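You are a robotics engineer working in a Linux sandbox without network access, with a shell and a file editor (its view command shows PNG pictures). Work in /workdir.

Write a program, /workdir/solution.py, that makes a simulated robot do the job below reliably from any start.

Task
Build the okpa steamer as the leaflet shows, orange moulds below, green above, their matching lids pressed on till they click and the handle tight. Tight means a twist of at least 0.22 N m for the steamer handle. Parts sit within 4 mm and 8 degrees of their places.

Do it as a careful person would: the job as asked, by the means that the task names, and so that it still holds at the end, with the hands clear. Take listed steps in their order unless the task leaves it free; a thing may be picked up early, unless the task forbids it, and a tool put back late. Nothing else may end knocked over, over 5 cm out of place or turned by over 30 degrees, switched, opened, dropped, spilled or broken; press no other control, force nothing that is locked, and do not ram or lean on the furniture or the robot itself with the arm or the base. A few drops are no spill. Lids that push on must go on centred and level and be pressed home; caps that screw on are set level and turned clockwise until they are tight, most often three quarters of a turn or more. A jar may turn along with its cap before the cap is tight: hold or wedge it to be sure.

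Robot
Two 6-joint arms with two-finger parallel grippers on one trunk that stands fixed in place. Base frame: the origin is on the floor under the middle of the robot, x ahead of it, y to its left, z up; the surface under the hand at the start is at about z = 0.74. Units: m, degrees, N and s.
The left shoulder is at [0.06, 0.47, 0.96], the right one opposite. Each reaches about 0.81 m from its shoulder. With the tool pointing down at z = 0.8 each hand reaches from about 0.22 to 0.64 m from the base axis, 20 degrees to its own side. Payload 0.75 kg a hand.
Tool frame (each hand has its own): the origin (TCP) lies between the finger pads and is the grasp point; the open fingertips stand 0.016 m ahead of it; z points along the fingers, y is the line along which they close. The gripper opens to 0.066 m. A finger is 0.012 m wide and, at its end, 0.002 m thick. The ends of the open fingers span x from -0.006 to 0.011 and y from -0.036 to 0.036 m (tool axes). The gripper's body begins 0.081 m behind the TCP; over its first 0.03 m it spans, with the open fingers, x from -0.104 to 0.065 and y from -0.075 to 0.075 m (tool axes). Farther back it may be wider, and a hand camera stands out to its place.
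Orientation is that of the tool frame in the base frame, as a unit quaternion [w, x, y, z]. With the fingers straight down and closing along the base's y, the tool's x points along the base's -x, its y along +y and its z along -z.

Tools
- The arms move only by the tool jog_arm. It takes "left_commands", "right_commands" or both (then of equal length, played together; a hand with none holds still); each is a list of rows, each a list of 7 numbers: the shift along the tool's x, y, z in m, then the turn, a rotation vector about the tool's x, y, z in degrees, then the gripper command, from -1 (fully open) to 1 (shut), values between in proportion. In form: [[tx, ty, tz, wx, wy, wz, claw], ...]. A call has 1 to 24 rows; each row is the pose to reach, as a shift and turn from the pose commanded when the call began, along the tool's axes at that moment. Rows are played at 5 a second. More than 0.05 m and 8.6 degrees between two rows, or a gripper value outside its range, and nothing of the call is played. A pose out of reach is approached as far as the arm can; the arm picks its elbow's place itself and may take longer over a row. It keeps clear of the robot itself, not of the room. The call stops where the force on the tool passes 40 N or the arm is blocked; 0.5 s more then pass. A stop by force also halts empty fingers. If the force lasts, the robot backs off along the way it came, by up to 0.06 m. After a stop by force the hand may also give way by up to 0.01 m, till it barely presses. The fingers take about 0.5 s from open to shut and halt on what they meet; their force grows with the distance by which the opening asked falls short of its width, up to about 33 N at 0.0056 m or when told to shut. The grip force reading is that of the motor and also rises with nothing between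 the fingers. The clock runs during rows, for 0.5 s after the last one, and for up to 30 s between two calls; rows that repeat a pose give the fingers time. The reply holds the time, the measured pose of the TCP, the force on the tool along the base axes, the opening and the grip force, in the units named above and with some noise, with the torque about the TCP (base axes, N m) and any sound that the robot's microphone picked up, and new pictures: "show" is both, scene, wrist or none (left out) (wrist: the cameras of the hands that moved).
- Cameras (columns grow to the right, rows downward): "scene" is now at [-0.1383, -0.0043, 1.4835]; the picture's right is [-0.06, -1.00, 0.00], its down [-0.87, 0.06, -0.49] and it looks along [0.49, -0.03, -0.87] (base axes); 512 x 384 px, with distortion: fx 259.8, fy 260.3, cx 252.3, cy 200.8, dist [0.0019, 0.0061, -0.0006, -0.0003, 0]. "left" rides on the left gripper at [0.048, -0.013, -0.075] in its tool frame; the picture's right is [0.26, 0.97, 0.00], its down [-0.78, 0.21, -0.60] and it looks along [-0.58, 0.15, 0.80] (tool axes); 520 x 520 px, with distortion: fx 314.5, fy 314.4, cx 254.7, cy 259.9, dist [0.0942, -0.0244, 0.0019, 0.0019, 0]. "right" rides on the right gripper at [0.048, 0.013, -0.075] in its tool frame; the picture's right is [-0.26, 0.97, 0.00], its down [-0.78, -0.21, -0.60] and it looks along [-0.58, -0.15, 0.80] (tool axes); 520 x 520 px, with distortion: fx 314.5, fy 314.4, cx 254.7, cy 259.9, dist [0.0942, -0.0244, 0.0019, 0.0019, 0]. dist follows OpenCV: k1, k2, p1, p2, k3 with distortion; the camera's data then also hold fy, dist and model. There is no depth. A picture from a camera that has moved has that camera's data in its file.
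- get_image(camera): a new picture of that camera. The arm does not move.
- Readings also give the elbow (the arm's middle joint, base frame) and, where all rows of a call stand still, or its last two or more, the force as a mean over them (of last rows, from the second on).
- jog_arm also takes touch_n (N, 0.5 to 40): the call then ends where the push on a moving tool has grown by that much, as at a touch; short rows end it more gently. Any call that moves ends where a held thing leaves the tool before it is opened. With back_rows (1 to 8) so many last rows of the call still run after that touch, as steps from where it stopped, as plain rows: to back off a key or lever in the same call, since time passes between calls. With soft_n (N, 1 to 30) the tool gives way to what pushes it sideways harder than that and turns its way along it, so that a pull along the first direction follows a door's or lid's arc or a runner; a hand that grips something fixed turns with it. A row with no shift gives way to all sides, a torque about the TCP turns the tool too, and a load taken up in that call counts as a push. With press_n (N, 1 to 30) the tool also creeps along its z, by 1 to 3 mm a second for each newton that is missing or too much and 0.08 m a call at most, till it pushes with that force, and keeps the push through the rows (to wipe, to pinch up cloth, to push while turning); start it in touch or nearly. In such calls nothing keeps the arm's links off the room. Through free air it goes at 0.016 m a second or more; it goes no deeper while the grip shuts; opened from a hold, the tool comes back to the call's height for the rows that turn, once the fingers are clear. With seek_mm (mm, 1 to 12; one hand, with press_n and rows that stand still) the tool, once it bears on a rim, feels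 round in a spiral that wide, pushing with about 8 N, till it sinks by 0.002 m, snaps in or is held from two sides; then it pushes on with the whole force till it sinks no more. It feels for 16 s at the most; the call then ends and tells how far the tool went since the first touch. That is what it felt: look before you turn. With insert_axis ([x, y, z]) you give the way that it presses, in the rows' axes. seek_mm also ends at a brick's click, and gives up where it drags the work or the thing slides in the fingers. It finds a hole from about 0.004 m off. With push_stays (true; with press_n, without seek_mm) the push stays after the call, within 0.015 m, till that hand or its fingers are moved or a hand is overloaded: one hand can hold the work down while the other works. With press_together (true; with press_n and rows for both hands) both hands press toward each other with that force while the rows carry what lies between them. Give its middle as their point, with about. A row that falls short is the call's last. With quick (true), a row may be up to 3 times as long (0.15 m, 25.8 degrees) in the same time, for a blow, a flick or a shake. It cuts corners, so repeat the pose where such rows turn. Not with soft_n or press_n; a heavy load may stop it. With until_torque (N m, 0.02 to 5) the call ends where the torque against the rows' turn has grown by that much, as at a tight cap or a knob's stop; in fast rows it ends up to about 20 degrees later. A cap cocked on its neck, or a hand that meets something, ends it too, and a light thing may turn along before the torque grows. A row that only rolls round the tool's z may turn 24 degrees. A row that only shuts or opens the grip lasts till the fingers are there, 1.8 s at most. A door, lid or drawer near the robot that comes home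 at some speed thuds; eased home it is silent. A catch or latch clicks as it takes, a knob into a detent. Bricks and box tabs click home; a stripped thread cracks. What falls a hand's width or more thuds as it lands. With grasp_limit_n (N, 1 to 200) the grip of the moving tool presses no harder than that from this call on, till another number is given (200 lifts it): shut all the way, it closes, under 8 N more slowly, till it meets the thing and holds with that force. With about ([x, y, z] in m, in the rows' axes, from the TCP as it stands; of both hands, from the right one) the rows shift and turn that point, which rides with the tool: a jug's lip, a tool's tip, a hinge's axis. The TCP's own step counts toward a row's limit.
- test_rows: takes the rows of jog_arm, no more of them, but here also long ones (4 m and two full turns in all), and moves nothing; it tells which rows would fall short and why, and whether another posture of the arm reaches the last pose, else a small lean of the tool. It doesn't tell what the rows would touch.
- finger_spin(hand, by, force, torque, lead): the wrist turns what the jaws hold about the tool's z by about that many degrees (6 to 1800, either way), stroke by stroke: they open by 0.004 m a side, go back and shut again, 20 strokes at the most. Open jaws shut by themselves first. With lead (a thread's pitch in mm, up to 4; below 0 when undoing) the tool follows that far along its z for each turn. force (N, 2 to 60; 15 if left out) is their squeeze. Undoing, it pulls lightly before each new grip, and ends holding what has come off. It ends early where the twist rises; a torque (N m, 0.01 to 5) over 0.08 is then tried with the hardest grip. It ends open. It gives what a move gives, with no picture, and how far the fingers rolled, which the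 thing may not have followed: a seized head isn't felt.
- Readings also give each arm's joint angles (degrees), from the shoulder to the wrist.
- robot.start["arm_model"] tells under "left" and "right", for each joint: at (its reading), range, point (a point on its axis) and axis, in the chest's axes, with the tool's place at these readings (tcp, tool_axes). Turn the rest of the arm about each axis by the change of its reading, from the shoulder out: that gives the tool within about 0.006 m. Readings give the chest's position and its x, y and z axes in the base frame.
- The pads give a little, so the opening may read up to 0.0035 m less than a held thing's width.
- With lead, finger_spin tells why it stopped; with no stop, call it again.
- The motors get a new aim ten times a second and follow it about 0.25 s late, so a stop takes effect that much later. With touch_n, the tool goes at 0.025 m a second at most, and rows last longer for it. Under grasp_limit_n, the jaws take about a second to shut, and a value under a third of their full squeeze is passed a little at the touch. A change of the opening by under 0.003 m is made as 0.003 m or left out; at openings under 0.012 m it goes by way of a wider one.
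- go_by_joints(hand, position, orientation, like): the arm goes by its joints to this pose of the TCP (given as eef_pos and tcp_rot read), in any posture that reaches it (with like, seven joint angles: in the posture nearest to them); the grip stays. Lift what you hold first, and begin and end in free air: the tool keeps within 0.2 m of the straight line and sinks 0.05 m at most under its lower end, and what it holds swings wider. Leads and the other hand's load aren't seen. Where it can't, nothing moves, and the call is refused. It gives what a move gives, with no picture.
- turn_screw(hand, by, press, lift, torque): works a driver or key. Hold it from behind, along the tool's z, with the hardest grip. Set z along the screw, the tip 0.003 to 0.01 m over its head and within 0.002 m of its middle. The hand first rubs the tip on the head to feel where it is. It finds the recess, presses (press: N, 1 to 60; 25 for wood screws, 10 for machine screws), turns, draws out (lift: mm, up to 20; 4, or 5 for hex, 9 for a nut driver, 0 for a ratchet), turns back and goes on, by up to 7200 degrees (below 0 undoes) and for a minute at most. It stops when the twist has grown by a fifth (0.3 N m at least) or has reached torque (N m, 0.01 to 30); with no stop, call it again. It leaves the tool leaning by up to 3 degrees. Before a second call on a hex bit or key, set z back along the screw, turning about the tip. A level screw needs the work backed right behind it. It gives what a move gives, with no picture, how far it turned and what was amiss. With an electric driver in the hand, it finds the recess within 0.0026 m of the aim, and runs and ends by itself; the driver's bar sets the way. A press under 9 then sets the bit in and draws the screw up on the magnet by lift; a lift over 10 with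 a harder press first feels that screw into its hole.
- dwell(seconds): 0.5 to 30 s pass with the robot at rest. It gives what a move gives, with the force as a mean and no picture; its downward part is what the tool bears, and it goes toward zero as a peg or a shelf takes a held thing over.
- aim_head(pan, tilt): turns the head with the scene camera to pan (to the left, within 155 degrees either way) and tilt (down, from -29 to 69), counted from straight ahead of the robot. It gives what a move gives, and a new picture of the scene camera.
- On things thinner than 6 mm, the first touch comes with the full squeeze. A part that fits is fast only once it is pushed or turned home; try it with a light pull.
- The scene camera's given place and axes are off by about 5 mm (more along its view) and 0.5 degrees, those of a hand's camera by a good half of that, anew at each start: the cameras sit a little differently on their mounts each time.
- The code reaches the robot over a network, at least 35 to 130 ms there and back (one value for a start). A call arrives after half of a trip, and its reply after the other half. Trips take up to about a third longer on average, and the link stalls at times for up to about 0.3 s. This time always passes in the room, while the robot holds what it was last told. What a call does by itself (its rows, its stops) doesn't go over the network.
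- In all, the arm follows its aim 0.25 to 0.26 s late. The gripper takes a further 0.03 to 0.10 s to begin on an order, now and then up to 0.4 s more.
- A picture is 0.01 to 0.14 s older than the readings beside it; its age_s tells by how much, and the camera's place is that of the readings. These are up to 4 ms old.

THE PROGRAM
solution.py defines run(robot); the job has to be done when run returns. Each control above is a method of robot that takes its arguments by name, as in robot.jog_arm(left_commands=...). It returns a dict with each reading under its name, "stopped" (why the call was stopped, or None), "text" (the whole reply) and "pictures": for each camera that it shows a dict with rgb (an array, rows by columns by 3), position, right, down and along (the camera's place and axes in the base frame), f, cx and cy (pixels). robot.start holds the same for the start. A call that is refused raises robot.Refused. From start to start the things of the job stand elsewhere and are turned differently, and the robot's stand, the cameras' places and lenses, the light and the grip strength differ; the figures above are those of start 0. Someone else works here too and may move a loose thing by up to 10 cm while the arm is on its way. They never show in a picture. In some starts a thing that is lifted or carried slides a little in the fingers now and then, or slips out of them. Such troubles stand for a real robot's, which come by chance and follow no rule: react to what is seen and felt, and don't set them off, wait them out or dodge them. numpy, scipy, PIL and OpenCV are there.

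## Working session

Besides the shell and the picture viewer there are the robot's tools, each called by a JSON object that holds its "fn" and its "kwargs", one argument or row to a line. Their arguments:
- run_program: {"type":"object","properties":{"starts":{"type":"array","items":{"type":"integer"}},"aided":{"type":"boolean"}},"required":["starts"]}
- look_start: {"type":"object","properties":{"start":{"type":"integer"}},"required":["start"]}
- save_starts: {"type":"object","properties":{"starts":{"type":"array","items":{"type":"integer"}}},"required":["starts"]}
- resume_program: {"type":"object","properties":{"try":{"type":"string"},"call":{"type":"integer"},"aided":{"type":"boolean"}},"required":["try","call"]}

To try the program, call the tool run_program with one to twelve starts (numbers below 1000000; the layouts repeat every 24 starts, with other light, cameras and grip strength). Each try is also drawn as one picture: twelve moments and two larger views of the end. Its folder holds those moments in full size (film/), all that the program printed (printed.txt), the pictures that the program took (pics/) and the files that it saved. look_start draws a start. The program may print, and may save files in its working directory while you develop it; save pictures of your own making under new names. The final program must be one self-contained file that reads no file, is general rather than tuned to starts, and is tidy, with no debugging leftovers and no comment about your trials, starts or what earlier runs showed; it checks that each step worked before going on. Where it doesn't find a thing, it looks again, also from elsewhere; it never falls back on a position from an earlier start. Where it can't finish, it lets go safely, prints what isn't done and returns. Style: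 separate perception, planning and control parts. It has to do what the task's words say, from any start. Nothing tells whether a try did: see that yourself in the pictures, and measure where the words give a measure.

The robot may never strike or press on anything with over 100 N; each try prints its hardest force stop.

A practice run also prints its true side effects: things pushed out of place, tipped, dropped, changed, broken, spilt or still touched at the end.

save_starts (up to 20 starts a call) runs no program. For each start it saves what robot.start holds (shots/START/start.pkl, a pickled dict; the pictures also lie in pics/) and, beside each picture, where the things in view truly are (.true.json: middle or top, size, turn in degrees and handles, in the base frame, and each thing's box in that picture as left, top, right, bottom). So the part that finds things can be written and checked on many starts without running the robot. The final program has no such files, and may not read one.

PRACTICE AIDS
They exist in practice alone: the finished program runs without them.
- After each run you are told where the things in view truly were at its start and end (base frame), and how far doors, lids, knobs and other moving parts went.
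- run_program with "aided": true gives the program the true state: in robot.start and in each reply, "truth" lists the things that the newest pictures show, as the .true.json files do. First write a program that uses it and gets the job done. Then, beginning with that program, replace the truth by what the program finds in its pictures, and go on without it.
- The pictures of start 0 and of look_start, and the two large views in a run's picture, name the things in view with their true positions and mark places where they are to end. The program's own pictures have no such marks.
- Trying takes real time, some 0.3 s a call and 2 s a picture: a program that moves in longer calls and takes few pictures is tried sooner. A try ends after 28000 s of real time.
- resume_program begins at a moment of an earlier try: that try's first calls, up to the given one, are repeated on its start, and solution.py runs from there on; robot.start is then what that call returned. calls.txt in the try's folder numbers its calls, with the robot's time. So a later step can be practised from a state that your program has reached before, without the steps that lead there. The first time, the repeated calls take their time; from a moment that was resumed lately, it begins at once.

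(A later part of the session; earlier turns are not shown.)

```bash
cd /workdir; ls; ls src; wc -l src/*
```

```text
build.py
dev.py
devwrap.py
ed.py
exp
lib.py
log.pkl
mkstate.py
old
pics
runs
sh.py
shots
solution.py
src
start0
sv.sh
t1.py
t10.py
t11.py
t12.py
t13.py
t14.py
t15.py
t16.py
t17.py
t18.py
t19.py
t2.py
t20.py
t21.py
t22.py
t23.py
t24.py
t25.py
t26.py
t27.py
t28.py
t3.py
t4.py
t5.py
t6.py
t7.py
t8.py
t9.py
tmp
10_geometry.py
20_vision.py
30_world.py
40_planning.py
50_transfer.py
60_control.py
70_skills.py
80_job.py
   347 src/10_geometry.py
   216 src/20_vision.py
   442 src/30_world.py
   119 src/40_planning.py
   260 src/50_transfer.py
   191 src/60_control.py
   493 src/70_skills.py
   169 src/80_job.py
  2237 total
```

```bash
cd /workdir; cat src/10_geometry.py src/20_vision.py
```

```text
"""Build the okpa steamer with two arms.

The file has five sections: geometry and models, perception, planning, control, and the job itself.
Lengths are in metres and angles in radians, except in the tables of part sizes (millimetres).
A pose is a 4 x 4 matrix.  A part's own frame has its origin in the middle of its bottom and z up its axis.
"""
import copy
import itertools
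from functools import lru_cache

import cv2
import numpy as np
from scipy.spatial.transform import Rotation

# ======================================================================================================
# Geometry and models
# ======================================================================================================

MM = 1e-3
DEG = np.pi / 180
UP = np.array([0.0, 0.0, 1.0])
TABLE = 0.74
TABLE_EDGE = 0.255
BOARD = 0.009
SIDES = ("left", "right")


def opposite(side):
    return SIDES[side == "left"]


def norm(v):
    return float(np.linalg.norm(v))


def unit(v):
    return v / np.maximum(np.linalg.norm(v, axis=-1, keepdims=True), 1e-12)


def wrap(angle, period=2 * np.pi):
    return (angle + period / 2) % period - period / 2


def skew(v):
    return np.array([[0, -v[2], v[1]], [v[2], 0, -v[0]], [-v[1], v[0], 0.0]])


def rot(vector):
    return cv2.Rodrigues(np.array(vector, float))[0]


def rotvec(R):
    return Rotation.from_matrix(R).as_rotvec()


def rot_y(a):
    c, s = np.cos(a), np.sin(a)
    return np.array([[c, 0, s], [0, 1.0, 0], [-s, 0, c]])


def rot_z(a):
    c, s = np.cos(a), np.sin(a)
    return np.array([[c, -s, 0], [s, c, 0], [0, 0, 1.0]])


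def rot_between(a, b):
    """The smallest rotation that takes direction a to direction b."""
    axis = np.cross(a, b)
    angle = np.arctan2(norm(axis), a @ b)
    return rot(angle * unit(axis if norm(axis) > 1e-9 else np.cross(a, [0.6, 0.8, 0.1])))


def pose(R=np.eye(3), p=(0, 0, 0)):
    T = np.eye(4)
    T[:3, :3], T[:3, 3] = R, p
    return T


def inverse(T):
    return pose(T[:3, :3].T, -T[:3, :3].T @ T[:3, 3])


def carry(T, points):
    return points @ T[:3, :3].T + T[:3, 3]


def nudge(T, step, turn=(0, 0, 0)):
    """T shifted, and turned about its own origin, both along the outer axes."""
    return pose(rot(turn) @ T[:3, :3], T[:3, 3] + step)


def raised(T, height):
    return nudge(T, UP * height)


def difference(A, B):
    """The shift and turn that nudge B into A."""
    return np.r_[A[:3, 3] - B[:3, 3], rotvec(A[:3, :3] @ B[:3, :3].T)]


def blend(A, B, share):
    d = difference(B, A) * share
    return nudge(A, d[:3], d[3:])


def tilt_of(T):
    return float(np.arccos(np.clip(T[2, 2], -1, 1)))


def yaw_of(T):
    return float(np.arctan2(T[1, 0] - T[0, 1], T[0, 0] + T[1, 1]))


def spread(shift, turn):
    """A covariance for a pose from the deviations of its position and its orientation."""
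    return np.diag(np.r_[np.ones(3) * shift, np.ones(3) * turn] ** 2)


def turned(covariance, R):
    B = np.kron(np.eye(2), R)
    return B @ covariance @ B.T


def lever(arm):
    """How a shift and turn of a body moves a point of it, at the end of this arm."""
    return np.block([[np.eye(3), -skew(arm)], [np.zeros((3, 3)), np.eye(3)]])


def leaning(yaw, lean):
    """A tool that points down, leaning its fingers out toward yaw, and closes along the level."""
    return rot_z(yaw) @ rot_y(-lean) @ np.diag([-1.0, 1.0, -1.0])


# ---- The arms ----------------------------------------------------------------------------------------

SHOULDER = {"left": np.array([0.06, 0.47, 0.96]), "right": np.array([0.06, -0.47, 0.96])}
UPPER_ARM = np.array([0.06, 0.0, 0.3])
UPPER_LENGTH, UPPER_BEND = np.hypot(0.06, 0.3), np.arctan2(0.06, 0.3)
FOREARM, HAND = 0.3, 0.2
JOINT_LOW = np.array([-70, -60, 28, -165, 6, -171]) * DEG  # the first joint stops short of the trunk
JOINT_HIGH = np.array([70, 69.5, 152, 165, 122, 171]) * DEG
JOINT_SIGNS = {"left": np.array([-1, 1, 1, -1, 1, -1]), "right": np.ones(6)}


def forward(side, q):
    """The tool's pose at the joint angles q, and each joint's axis and a point on it."""
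    R0 = rot_z(q[0])
    R1 = R0 @ rot_y(q[1])
    R2 = R1 @ rot_y(q[2])
    R3 = R2 @ rot_z(q[3])
    R5 = R3 @ rot_y(q[4]) @ rot_z(q[5])
    shoulder = SHOULDER[side]
    elbow = shoulder + R1 @ UPPER_ARM
    wrist = elbow + FOREARM * R2[:, 2]
    axes = np.array([UP, R0[:, 1], R0[:, 1], R2[:, 2], R3[:, 1], R5[:, 2]])
    return pose(R5, wrist + HAND * R5[:, 2]), axes, np.array([shoulder, shoulder, elbow, wrist, wrist, wrist])


def jacobian(side, q, point):
    """How each joint shifts and turns a point that rides with the tool."""
    _, axes, points = forward(side, q)
    return np.vstack([np.cross(axes, point - points).T, axes.T])


def backward(side, T):
    """The joint angles, elbow up, that put the tool at T; None beyond the reach."""
    v = T[:3, 3] - HAND * T[:3, 2] - SHOULDER[side]
    c = (v @ v - UPPER_LENGTH ** 2 - FOREARM ** 2) / (2 * UPPER_LENGTH * FOREARM)
    if abs(c) > 1:
        return None
    bend = np.arccos(c)
    q0 = np.arctan2(v[1], v[0])
    q1 = np.arctan2(np.hypot(v[0], v[1]), v[2]) - UPPER_BEND
    q1 -= np.arctan2(FOREARM * np.sin(bend), UPPER_LENGTH + FOREARM * c)
    q2 = bend + UPPER_BEND
    M = (rot_z(q0) @ rot_y(q1 + q2)).T @ T[:3, :3]
    return np.array([q0, q1, q2, np.arctan2(M[1, 2], M[0, 2]), np.arccos(np.clip(M[2, 2], -1, 1)),
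                     np.arctan2(M[2, 1], -M[2, 0])])


def read_joints(side, reply):
    """Joint angles from a reply, refined by its finer reading of the tool's pose."""
    q = np.delete(reply[side + "_joint angles"], 2) * JOINT_SIGNS[side] * DEG
    w, x, y, z = reply[side + "_tcp_rot"]
    read = pose(Rotation.from_quat([x, y, z, w]).as_matrix(), reply[side + "_eef_pos"])
    weight = np.array([10, 10, 10, 1, 1, 1.0])
    A = np.vstack([jacobian(side, q, read[:3, 3]) * weight[:, None], np.eye(6)])
    b = np.r_[difference(read, forward(side, q)[0]) * weight, np.zeros(6)]
    return q + np.linalg.lstsq(A, b, rcond=None)[0]


# ---- The gripper -------------------------------------------------------------------------------------

FULL_OPENING = 0.066
CAMERA_MOUNT = {"left": pose(rot(np.array([-31.11, -24.0, 72.5]) * DEG), (0.0482, -0.0128, -0.0746)),
                "right": pose(rot(np.array([-25.64, -33.38, 100.87]) * DEG), (0.0482, 0.0128, -0.0746))}
# Blocks between two rectangles (z, x from, x to, y from, y to); a finger's y counts from its pad.
FINGER = ((16, -1.33, 8.66, 0.04, 1.69), (-45, -22.96, 20.77, 5.94, 28.53))
KNUCKLE = ((-38, -21, 26, 1, 27), (-78, -21, 26, 1, 27))
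BODY = [((-77, -19, 19, -78, 78), (-102, -19, 19, -78, 78)),  # the fingers' rail
        ((-100, -32, 32, -42, 42), (-230, -36, 36, -46, 46)),  # motor and wrist
        ((-88, -105, -20, -23, 23), (-135, -105, -20, -23, 23))]  # the block on its back
CAMERA_CASE = ((-70, 30, 63, 0, 26), (-100, 20, 66, 0, 26))
PAD = np.array([0.0035, 0.0, 0.010])  # the middle of the pads' tips, where things are held


def block(near, far, side=1, gap=0.0):
    corners = [(x, side * (y + gap / MM / 2), z) for z, x0, x1, y0, y1 in (near, far)
               for x, y in ((x0, y0), (x1, y0), (x1, y1), (x0, y1))]
    return np.array(corners) * MM


def finger_blocks(opening):
    return [block(*shape, side, opening) for shape in (FINGER, KNUCKLE) for side in (1, -1)]


def hand_blocks(side, opening):
    return finger_blocks(opening) + [block(*b) for b in BODY] + [block(*CAMERA_CASE, 1 if side == "right" else -1)]


# ---- The parts ---------------------------------------------------------------------------------------

def surface_points(outline, spacing=0.008):
    points = []
    for a, b in zip(outline[:-1], outline[1:]):
        for r, h in np.linspace(a, b, int(norm(b - a) / spacing) + 1, endpoint=False):
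            angles = np.linspace(0, 2 * np.pi, int(2 * np.pi * r / max(spacing, r / 6)) + 4, endpoint=False)
            points.append(np.column_stack([r * np.cos(angles), r * np.sin(angles), h + 0 * angles]))
    points = np.vstack(points)
    return points[np.unique(np.round(points / (0.5 * spacing)), axis=0, return_index=True)[1]]


class Shape:
    """A turned part.  Of its outline (radius, height), some corners show as rings and some walls as limbs."""

    def __init__(self, outline, rings, walls, holes=()):
        self.outline = np.array(outline, float) * MM
        self.rings, self.walls = rings, walls
        self.holes = np.array(holes).reshape(-1, 2) * MM
        self.radius, self.height = self.outline.max(axis=0)
        self.middle, self.surface = UP * self.height / 2, surface_points(self.outline)
        self.size = np.hypot(self.radius, self.height / 2)
        (r0, h0), (r1, h1) = self.outline[:-1].T, self.outline[1:].T
        h1 = np.where(h1 == h0, h0 + 1e-5, h1)
        self.slope = (r1 - r0) / (h1 - h0)
        self.base, self.low, self.high = r0 - self.slope * h0, np.minimum(h0, h1), np.maximum(h0, h1)

    def depth(self, eye, rays):
        """How far each ray from the eye goes till it meets the part."""
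        start, rise = self.base + self.slope * eye[2], self.slope * rays[:, 2:]
        a = (rays[:, :2] ** 2).sum(axis=1, keepdims=True) - rise ** 2
        b = rays[:, :2] @ eye[:2, None] - start * rise
        square = b * b - a * (eye[:2] @ eye[:2] - start ** 2)
        root = np.sqrt(np.maximum(square, 0))
        t = np.stack([-b - root, -b + root]) / np.where(a == 0, 1e-12, a)
        h = eye[2] + t * rays[:, 2:]
        hit = (square > 0) & (t > 0) & (h >= self.low) & (h <= self.high)
        for x, y in self.holes:
            hit &= np.hypot(eye[0] + t * rays[:, :1] - x, eye[1] + t * rays[:, 1:2] - y) > HOLE_RADIUS
        return np.where(hit, t, np.inf).min(axis=(0, 2))

    def contour(self, eye, step):
        """Points on the edges that the eye sees, their tangents, and on which side (if any) the part ends."""
        circles = [(0, 0, *self.outline[i]) for i in self.rings]
        circles += [(x, y, HOLE_RADIUS, PLATE) for x, y in self.holes]
        points, tangents = [], []
        for x, y, r, h in circles:
            a = np.linspace(0, 2 * np.pi, int(np.clip(2 * np.pi * r / step, 6, 110)), endpoint=False)
            points.append(np.column_stack([x + r * np.cos(a), y + r * np.sin(a), h + 0 * a]))
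            tangents.append(np.column_stack([-np.sin(a), np.cos(a), 0 * a]))
        for i in self.walls:
            cosine = (self.base[i] + self.slope[i] * eye[2]) / max(np.hypot(*eye[:2]), 1e-9)
            count = int(np.clip(round((self.high[i] - self.low[i]) / step), 1, 30))
            h = self.low[i] + (np.arange(count) + 0.5) / count * (self.high[i] - self.low[i])
            r = self.base[i] + self.slope[i] * h
            for sign in (1, -1) if abs(cosine) < 1 else ():
                a = np.arctan2(eye[1], eye[0]) + sign * np.arccos(cosine)
                points.append(np.column_stack([r * np.cos(a), r * np.sin(a), h]))
                tangents.append(np.tile([self.slope[i] * np.cos(a), self.slope[i] * np.sin(a), 1], (count, 1)))
        points, tangents = np.vstack(points), unit(np.vstack(tangents))
        sight = points - eye
        aside = 0.2 * MM * unit(np.cross(sight, tangents))
        beyond = self.depth(eye, unit(np.vstack([sight + aside, sight - aside]))).reshape(2, -1)
        seen = beyond.max(axis=0) > np.linalg.norm(sight, axis=1) - 1.2 * MM
        outward = np.isinf(beyond[0]) * 1.0 - np.isinf(beyond[1])
        return points[seen], tangents[seen], outward[seen]


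class Fingers:
    """The two fingers as a shape that can be fitted to a picture."""

    def __init__(self, opening):
        self.blocks = finger_blocks(opening)[:2]
        self.middle, self.size = np.zeros(3), 0.1

    def contour(self, eye, step):
        points, tangents, outward = [], [], []
        for corners in self.blocks:
            sight = (corners - eye) @ rot_between(UP, unit(corners.mean(axis=0) - eye))
            hull = cv2.convexHull((sight[:, :2] / sight[:, 2:]).astype(np.float32), returnPoints=False)[:, 0]
            for a, b in np.sort([hull, np.roll(hull, 1)], axis=0).T:
                if a < 4:
                    share = np.linspace(0.3, 0.7, 3) if b < 4 else np.linspace(0.03, 0.7, 20)
                    edge = corners[b] - corners[a]
                    side = np.cross(corners[a] - eye, edge) @ (corners[a] - corners.mean(axis=0))
                    points += list(corners[a] + share[:, None] * edge)
                    tangents += [unit(edge)] * len(share)
                    outward += [np.sign(side)] * len(share)
        return np.array(points), np.array(tangents), np.array(outward)


HOLE_RADIUS, HOLE_CIRCLE, PLATE = 0.0257, 0.06, 0.0016
COLLAR, BEAD, PLUG = 0.034, 0.0219, 0.0068  # the heights at which the foot bears, and a mould and a lid rest
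THREAD = 0.0065  # how far the handle is screwed down
FOOT = Shape([(0, 150), (3, 150), (3.75, 149), (3.75, 132), (4.9, 128.5), (4.9, 32), (13, 32), (13, 5.6),
              (88, 3.6), (88, 0), (0, 0)], rings=[1, 6, 7, 8], walls=[2, 4, 6])
TIER = Shape([(5.35, 0), (5.35, 25), (13, 25), (13, 1.6), (95, 1.6), (95, 0), (5.35, 0)], rings=[1, 2, 3, 4],
             walls=[2], holes=[rot_z(k * 120 * DEG)[:2, 0] * HOLE_CIRCLE / MM for k in range(3)])
MOULD = Shape([(0, 3), (18.8, 3), (24.2, 23.9), (24.2, 48), (27.05, 48), (27.05, 22.9), (28.5, 22.9),
               (28.5, 21.9), (23.5, 21.9), (21.3, 0), (0, 0)], rings=[3, 4, 6, 7, 9], walls=[4, 8])
LID = Shape([(0, 24), (8, 24), (9, 23), (8, 11), (28, 9.8), (28, 6.8), (24, 6.8), (20, 0), (0, 0)],
            rings=[2, 3, 4, 5, 7], walls=[2, 6])
SPACER = Shape([(5.3, 0), (5.3, 50), (11, 50), (11, 0), (5.3, 0)], rings=[0, 1, 2, 3], walls=[2])
HANDLE = Shape([(0, 68.6), (13.6, 68.6), (17.5, 64.7), (17.5, 50.6), (11.3, 44.7), (8.4, 44.7), (11.5, 22.4),
                (11.5, 0), (0, 0)], rings=[1, 2, 3, 7], walls=[1, 2, 3, 5, 6])

# The room that the steamer will take up once its lower tier is filled, and once its upper one is.
HALF_STEAMER = Shape([(0, 81), (69, 81), (88, 70), (88, 36), (95, 36), (95, 0)], rings=[], walls=[])
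FULL_STEAMER = Shape([(0, 156), (69, 156), (88, 145), (88, 111), (95, 111), (95, 0)], rings=[], walls=[])

# Each kind of part, in the leaflet's order: its shape, the tint that sets it off, and how many there are.
KINDS = {"foot": (FOOT, None, 1), "tier": (TIER, None, 2),
         "orange mould": (MOULD, "orange", 3), "orange lid": (LID, "orange", 3), "spacer": (SPACER, None, 1),
         "green mould": (MOULD, "green", 3), "green lid": (LID, "green", 3), "handle": (HANDLE, "dark", 1)}


def spun_like(shape, T, like):
    """T turned about its own axis, as far as the shape looks the same, to lie nearest to like."""
    angle = yaw_of(inverse(T) @ like)
    if len(shape.holes):
        angle -= wrap(angle, 120 * DEG)
    return T @ pose(rot_z(angle))


def lowest(shape, T):
    return float(carry(T, shape.surface)[:, 2].min())


# ======================================================================================================
# Perception
# ======================================================================================================

def sample(image, u):
    u = u.astype(np.float32)
    return cv2.remap(image, u[..., 0], u[..., 1], cv2.INTER_LINEAR, borderMode=cv2.BORDER_REPLICATE)


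def gradients(image):
    return cv2.Sobel(image, -1, 1, 0, scale=1 / 8), cv2.Sobel(image, -1, 0, 1, scale=1 / 8)


class View:
    """One picture with its lens.  It finds and fits shapes; poses are in the camera's frame."""

    def __init__(self, picture):
        self.pixels = picture["rgb"]
        self.focal = np.array([picture["f"], picture.get("fy", picture["f"])])
        self.centre = np.array([picture["cx"], picture["cy"]])
        self.lens = picture.get("dist", np.zeros(5))
        self.free = np.zeros(self.pixels.shape[:2], np.uint8)
        self.free[3:-3, 3:-3] = 1

    @property
    @lru_cache(maxsize=2)
    def rgb(self):
        return cv2.GaussianBlur(self.pixels.astype(np.float32), (0, 0), 0.6)

    @property
    @lru_cache(maxsize=2)
    def blown(self):
        return cv2.erode((self.rgb.min(axis=2) > 246).astype(np.float32), np.ones((3, 3)))

    @property
    @lru_cache(maxsize=2)
    def tints(self):
        red, green, blue = cv2.split(np.log(self.rgb + 14))
        return {"orange": np.maximum(red - 0.6 * green - 0.4 * blue, 0),
                "green": np.maximum(green - np.maximum(red, blue), 0), "dark": -0.5 * np.maximum(red, green)}

    def project(self, P):
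        k1, k2, p1, p2, k3 = self.lens
        x, y = np.clip(P[..., :2] / np.maximum(P[..., 2:], 1e-4), -1.5, 1.5).T
        r = np.minimum(x * x + y * y, 2.0)
        gain = 1 + r * (k1 + r * (k2 + r * k3))
        bent = [x * gain + 2 * p1 * x * y + p2 * (r + 2 * x * x), y * gain + p1 * (r + 2 * y * y) + 2 * p2 * x * y]
        return np.array(bent).T * self.focal + self.centre

    def ray(self, pixel):
        flat = (pixel - self.centre) / self.focal
        for _ in range(5):
            flat = flat + (pixel - self.project(np.r_[flat, 1])) / self.focal
        return unit(np.r_[flat, 1])

    def shows(self, u):
        x, y = np.clip(np.round(u), 0, np.array(self.free.shape[::-1]) - 1).astype(int).T
        return self.free[y, x] > 0

    def hide(self, corners, margin=3):
        """Leave out what lies behind the convex body with these corners."""
        share = np.linspace(0, 1, 12)[:, None, None, None]
        P = (corners[:, None] * share + corners[None] * (1 - share)).reshape(-1, 3)
        P = P[(np.abs(P[:, :2]).max(axis=1) < 1.5 * P[:, 2])]
        if len(P):
            hull = cv2.convexHull(np.round(self.project(P)).astype(np.int32))
            cv2.fillConvexPoly(self.free, hull, 0)
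            cv2.polylines(self.free, [hull], True, 0, 2 * margin)

    def outline(self, shape, T, others=(), pixels=5.0, whole=False):
        """The shape's edge points that should show, with their pixels, normals and outward sides.

        Each of the others is a shape, its pose, and whether it has the same tint.
        """
        step = pixels * norm(carry(T, shape.middle)) / self.focal[0]
        X, tangents, outward = shape.contour(inverse(T)[:3, 3], step)
        P = carry(T, X)
        u = self.project(P)
        along = unit(self.project(P + 1e-4 * tangents @ T[:3, :3].T) - u)
        keep = (P[:, 2] > 0.02) & (self.shows(u) | whole)
        for other, place, alike in others:
            middle = carry(place, other.middle)
            near = keep & (np.linalg.norm(np.cross(unit(P), middle), axis=1) < other.size)
            if near.any():
                behind = other.depth(inverse(place)[:3, 3], unit(P[near]) @ place[:3, :3])
                keep[near] = behind > np.linalg.norm(P[near], axis=1) - 2 * MM
                outward[near] *= ~(alike & np.isfinite(behind))
        return X[keep], u[keep], (along[:, ::-1] * [-1, 1])[keep], outward[keep], keep.mean()

    @lru_cache(maxsize=4)
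    def field(self, tint, blur):
        """Per pixel: the doubled direction of its edge, and the way in which the tint falls off."""
        gx, gy = gradients(cv2.GaussianBlur(self.rgb, (0, 0), 0.5 * blur))
        doubled = np.dstack([(gx * gx - gy * gy).sum(axis=2), 2 * (gx * gy).sum(axis=2)])
        doubled /= np.linalg.norm(doubled, axis=2, keepdims=True) + 45 / blur ** 2
        falling = np.zeros_like(doubled)
        if tint:
            falling = -np.dstack(gradients(cv2.GaussianBlur(self.tints[tint], (0, 0), 0.5 * blur + 0.3)))
            falling /= np.linalg.norm(falling, axis=2, keepdims=True) + 0.05 / blur
        field = np.dstack([doubled, falling]) * self.free[..., None]
        return cv2.GaussianBlur(field.astype(np.float32), (0, 0), 0.6 * blur)

    def slide(self, shape, tint, T, reach, others=()):
        """Slide the outline over the picture by up to reach pixels: the best score and the pose there."""
        middle = carry(T, shape.middle)
        size = self.focal[0] * shape.size / norm(middle)
        blur = 1 if size < 30 else 2 if size < 70 else 3
        X, u, n, outward, _ = self.outline(shape, T, others, max(2.5, size / 9), whole=True)
        if len(u) < 8:
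            return 0.0, T
        weights = np.column_stack([n[:, 0] ** 2 - n[:, 1] ** 2, 2 * n[:, 0] * n[:, 1], n * outward[:, None]])
        if tint:
            weights[:, :2] *= 0.25
        steps = np.arange(-(reach // blur), reach // blur + 1) * blur
        grid = np.stack(np.meshgrid(steps, steps), axis=-1).reshape(-1, 2)
        values = cv2.remap(self.field(tint, blur), (u[:, None] + grid).astype(np.float32), None, cv2.INTER_LINEAR)
        score = np.einsum("igc,ic->g", values, weights.astype(np.float32))
        score /= np.abs(outward).sum() + 0.25 * len(u) + 3 if tint else len(u) + 3
        best = score.argmax()
        centre = u.mean(axis=0)
        return score[best], pose(rot_between(self.ray(centre), self.ray(centre + grid[best]))) @ T

    def edges(self, tint, u, n, outward, reach):
        """For each outline point, how far along its normal the likeliest edge lies, and how clear it is."""
        s = np.arange(-reach - 1.5, reach + 1.51, 0.5)
        line = u[:, None] + s[:, None] * n[:, None]
        lines = np.concatenate([line + k * (n[:, ::-1] * [-1, 1])[:, None] for k in (-1.5, 0, 1.5)])
        colour = sample(self.rgb, lines).reshape(3, len(u), -1, 3).mean(axis=0)
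        change = np.linalg.norm(colour[:, 3:-1] - colour[:, 1:-3], axis=2)
        before, peak, after = change[:, :-2], change[:, 1:-1], change[:, 2:]
        clear = np.where((peak >= before) & (peak > after), np.clip((peak - 2) / 10, 0, 1), 0)
        if tint:
            level = sample(self.tints[tint], lines).reshape(3, len(u), -1).mean(axis=0)
            fall = (level[:, :-6] - level[:, 6:]) * outward[:, None]
            clear *= np.where(outward[:, None] != 0, np.clip(fall / 0.12, 0, 1), 1)
        merit = clear * np.minimum(peak, 40) ** 0.35 * np.exp(-(s[3:-3] / reach) ** 2)
        i, j = np.arange(len(u)), merit.argmax(axis=1)
        a, b, c = before[i, j], peak[i, j], after[i, j]
        offset = s[3:-3][j] + 0.25 * (a - c) / np.minimum(a - 2 * b + c, -1e-6)
        return np.where(clear[i, j] > 0, offset, 0), clear[i, j]

    def fit(self, shape, tint, T, doubt, reaches, others=()):
        """Pull the outline onto the picture's edges, from T and within doubt (a covariance)."""
        first, prior = T, np.linalg.inv(doubt)
        size = self.focal[0] * shape.size / norm(carry(T, shape.middle))
        for reach in reaches:
            X, u, n, outward, share = self.outline(shape, T, others, np.clip(size / 12, 2, 5))
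            if len(u) < 10:
                return None
            offset, clear = self.edges(tint, u, n, outward, reach)
            found = u + offset[:, None] * n
            for scale in (0.45 * reach, 0.3 * reach, 0.25 * reach):
                P = carry(T, X)
                miss = ((found - self.project(P)) * n).sum(axis=1)
                G = np.column_stack([n, -(n * P[:, :2]).sum(axis=1) / P[:, 2]]) * self.focal[0] / P[:, 2:]
                J = np.hstack([G, np.cross(P - T[:3, 3], G)])
                weight = clear / (1 + (miss / scale) ** 2) / max(scale, 0.8) ** 2
                information, pull = J.T @ (J * weight[:, None]), J.T @ (weight * miss)
                step = np.linalg.solve(information + prior, pull + prior @ difference(first, T))
                T = nudge(T, step[:3], step[3:])
        match = np.minimum(2 * clear, 1) * np.exp(-(miss / (0.8 + size / 250)) ** 2)
        counts = 1.0 + (outward != 0) if tint else 1 - 0.7 * sample(self.blown, u[None])[0]
        covariance = np.linalg.inv(information + np.linalg.inv(spread(0.04, 30 * DEG)))
        remainder = covariance @ (pull - information @ step)
        return Fit(T, remainder, covariance, np.average(match, weights=counts), len(u), share)

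    def locate(self, shape, tint, T, doubt, others=()):
        """Fits of a shape that is expected at T, from as many poses as the doubt calls for."""
        distance = norm(carry(T, shape.middle))
        shift = np.sqrt(np.linalg.eigvalsh(doubt[:3, :3])[-1])
        reach = int(np.clip(3 * shift * self.focal[0] / distance + 8, 0, 75))
        own = np.sqrt(np.diag(turned(doubt, T[:3, :3].T))[3:])
        turns = [np.zeros(3)] + [rot_z(k * 60 * DEG)[0] * tilt for tilt in (7 * DEG, 20 * DEG) for k in range(6)
                                 if own[:2].max() > 0.4 * tilt]
        if len(shape.holes):
            turns += [UP * k * 10 * DEG for k in range(-5, 7) if 0 < abs(k * 10 * DEG) < 2.5 * own[2]]
        about = pose(p=shape.middle)
        starts = [self.slide(shape, tint, T @ about @ pose(rot(turn)) @ inverse(about), reach, others)
                  for turn in turns]
        starts = [start for _, start in sorted(starts, key=lambda s: -s[0])[:5]] + [T]
        doubt = 3 * doubt + spread(2 * MM, 2 * DEG)
        wide = np.clip(self.focal[0] * shape.size / distance / 8, 3, 9)
        fits = [self.fit(shape, tint, start, doubt, (wide, 0.7 * wide, 0.4 * wide + 1, 2.5, 2), others)
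                for start in starts]
        return list(filter(None, fits + [self.fit(shape, tint, T, doubt / 3, (3, 2.5, 2), others)]))


class Fit:
    """A fitted pose, with the share of the outline that matched (quality) and the share that showed.

    T plus remainder is what the picture alone says, and covariance is how sure that is.
    """

    def __init__(self, T, remainder, covariance, quality, count, share):
        self.T, self.remainder, self.covariance = T, remainder, covariance
        self.quality, self.count, self.share = quality, count, share

    def measurement(self, shape, camera, expected):
        """The difference from the expected pose and its covariance, in the frame that camera is given in."""
        distance = norm(self.T[:3, 3])
        sight = np.r_[self.T[:3, 3], 0, 0, 0]
        floor = spread(0.2 * MM + 0.002 * distance, 0.4 * DEG) + np.outer(sight, sight) * 0.006 ** 2
        seen = spun_like(shape, camera @ nudge(self.T, self.remainder[:3], self.remainder[3:]), expected)
        return difference(seen, expected), turned(2 * self.covariance + floor, camera[:3, :3])


def measure_mount(side, reply):
    """Where the hand's camera truly sits, from where the open fingers show in its picture."""
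    view, fingers = View(reply["pictures"][side]), Fingers(reply[side + "_grip_width"])
    nominal = inverse(CAMERA_MOUNT[side])
    fits = [view.fit(fingers, "dark", nudge(nominal, np.array([x, y, 0]) * 3 * MM), spread(5 * MM, 0.15 * DEG),
                     (30, 20, 12, 6, 3, 2)) for x, y in ((0, 0), (1, 1), (1, -1), (-1, 1), (-1, -1))]
    best = max(filter(None, fits), key=lambda fit: fit.quality)
    return inverse(best.T), best.quality
```

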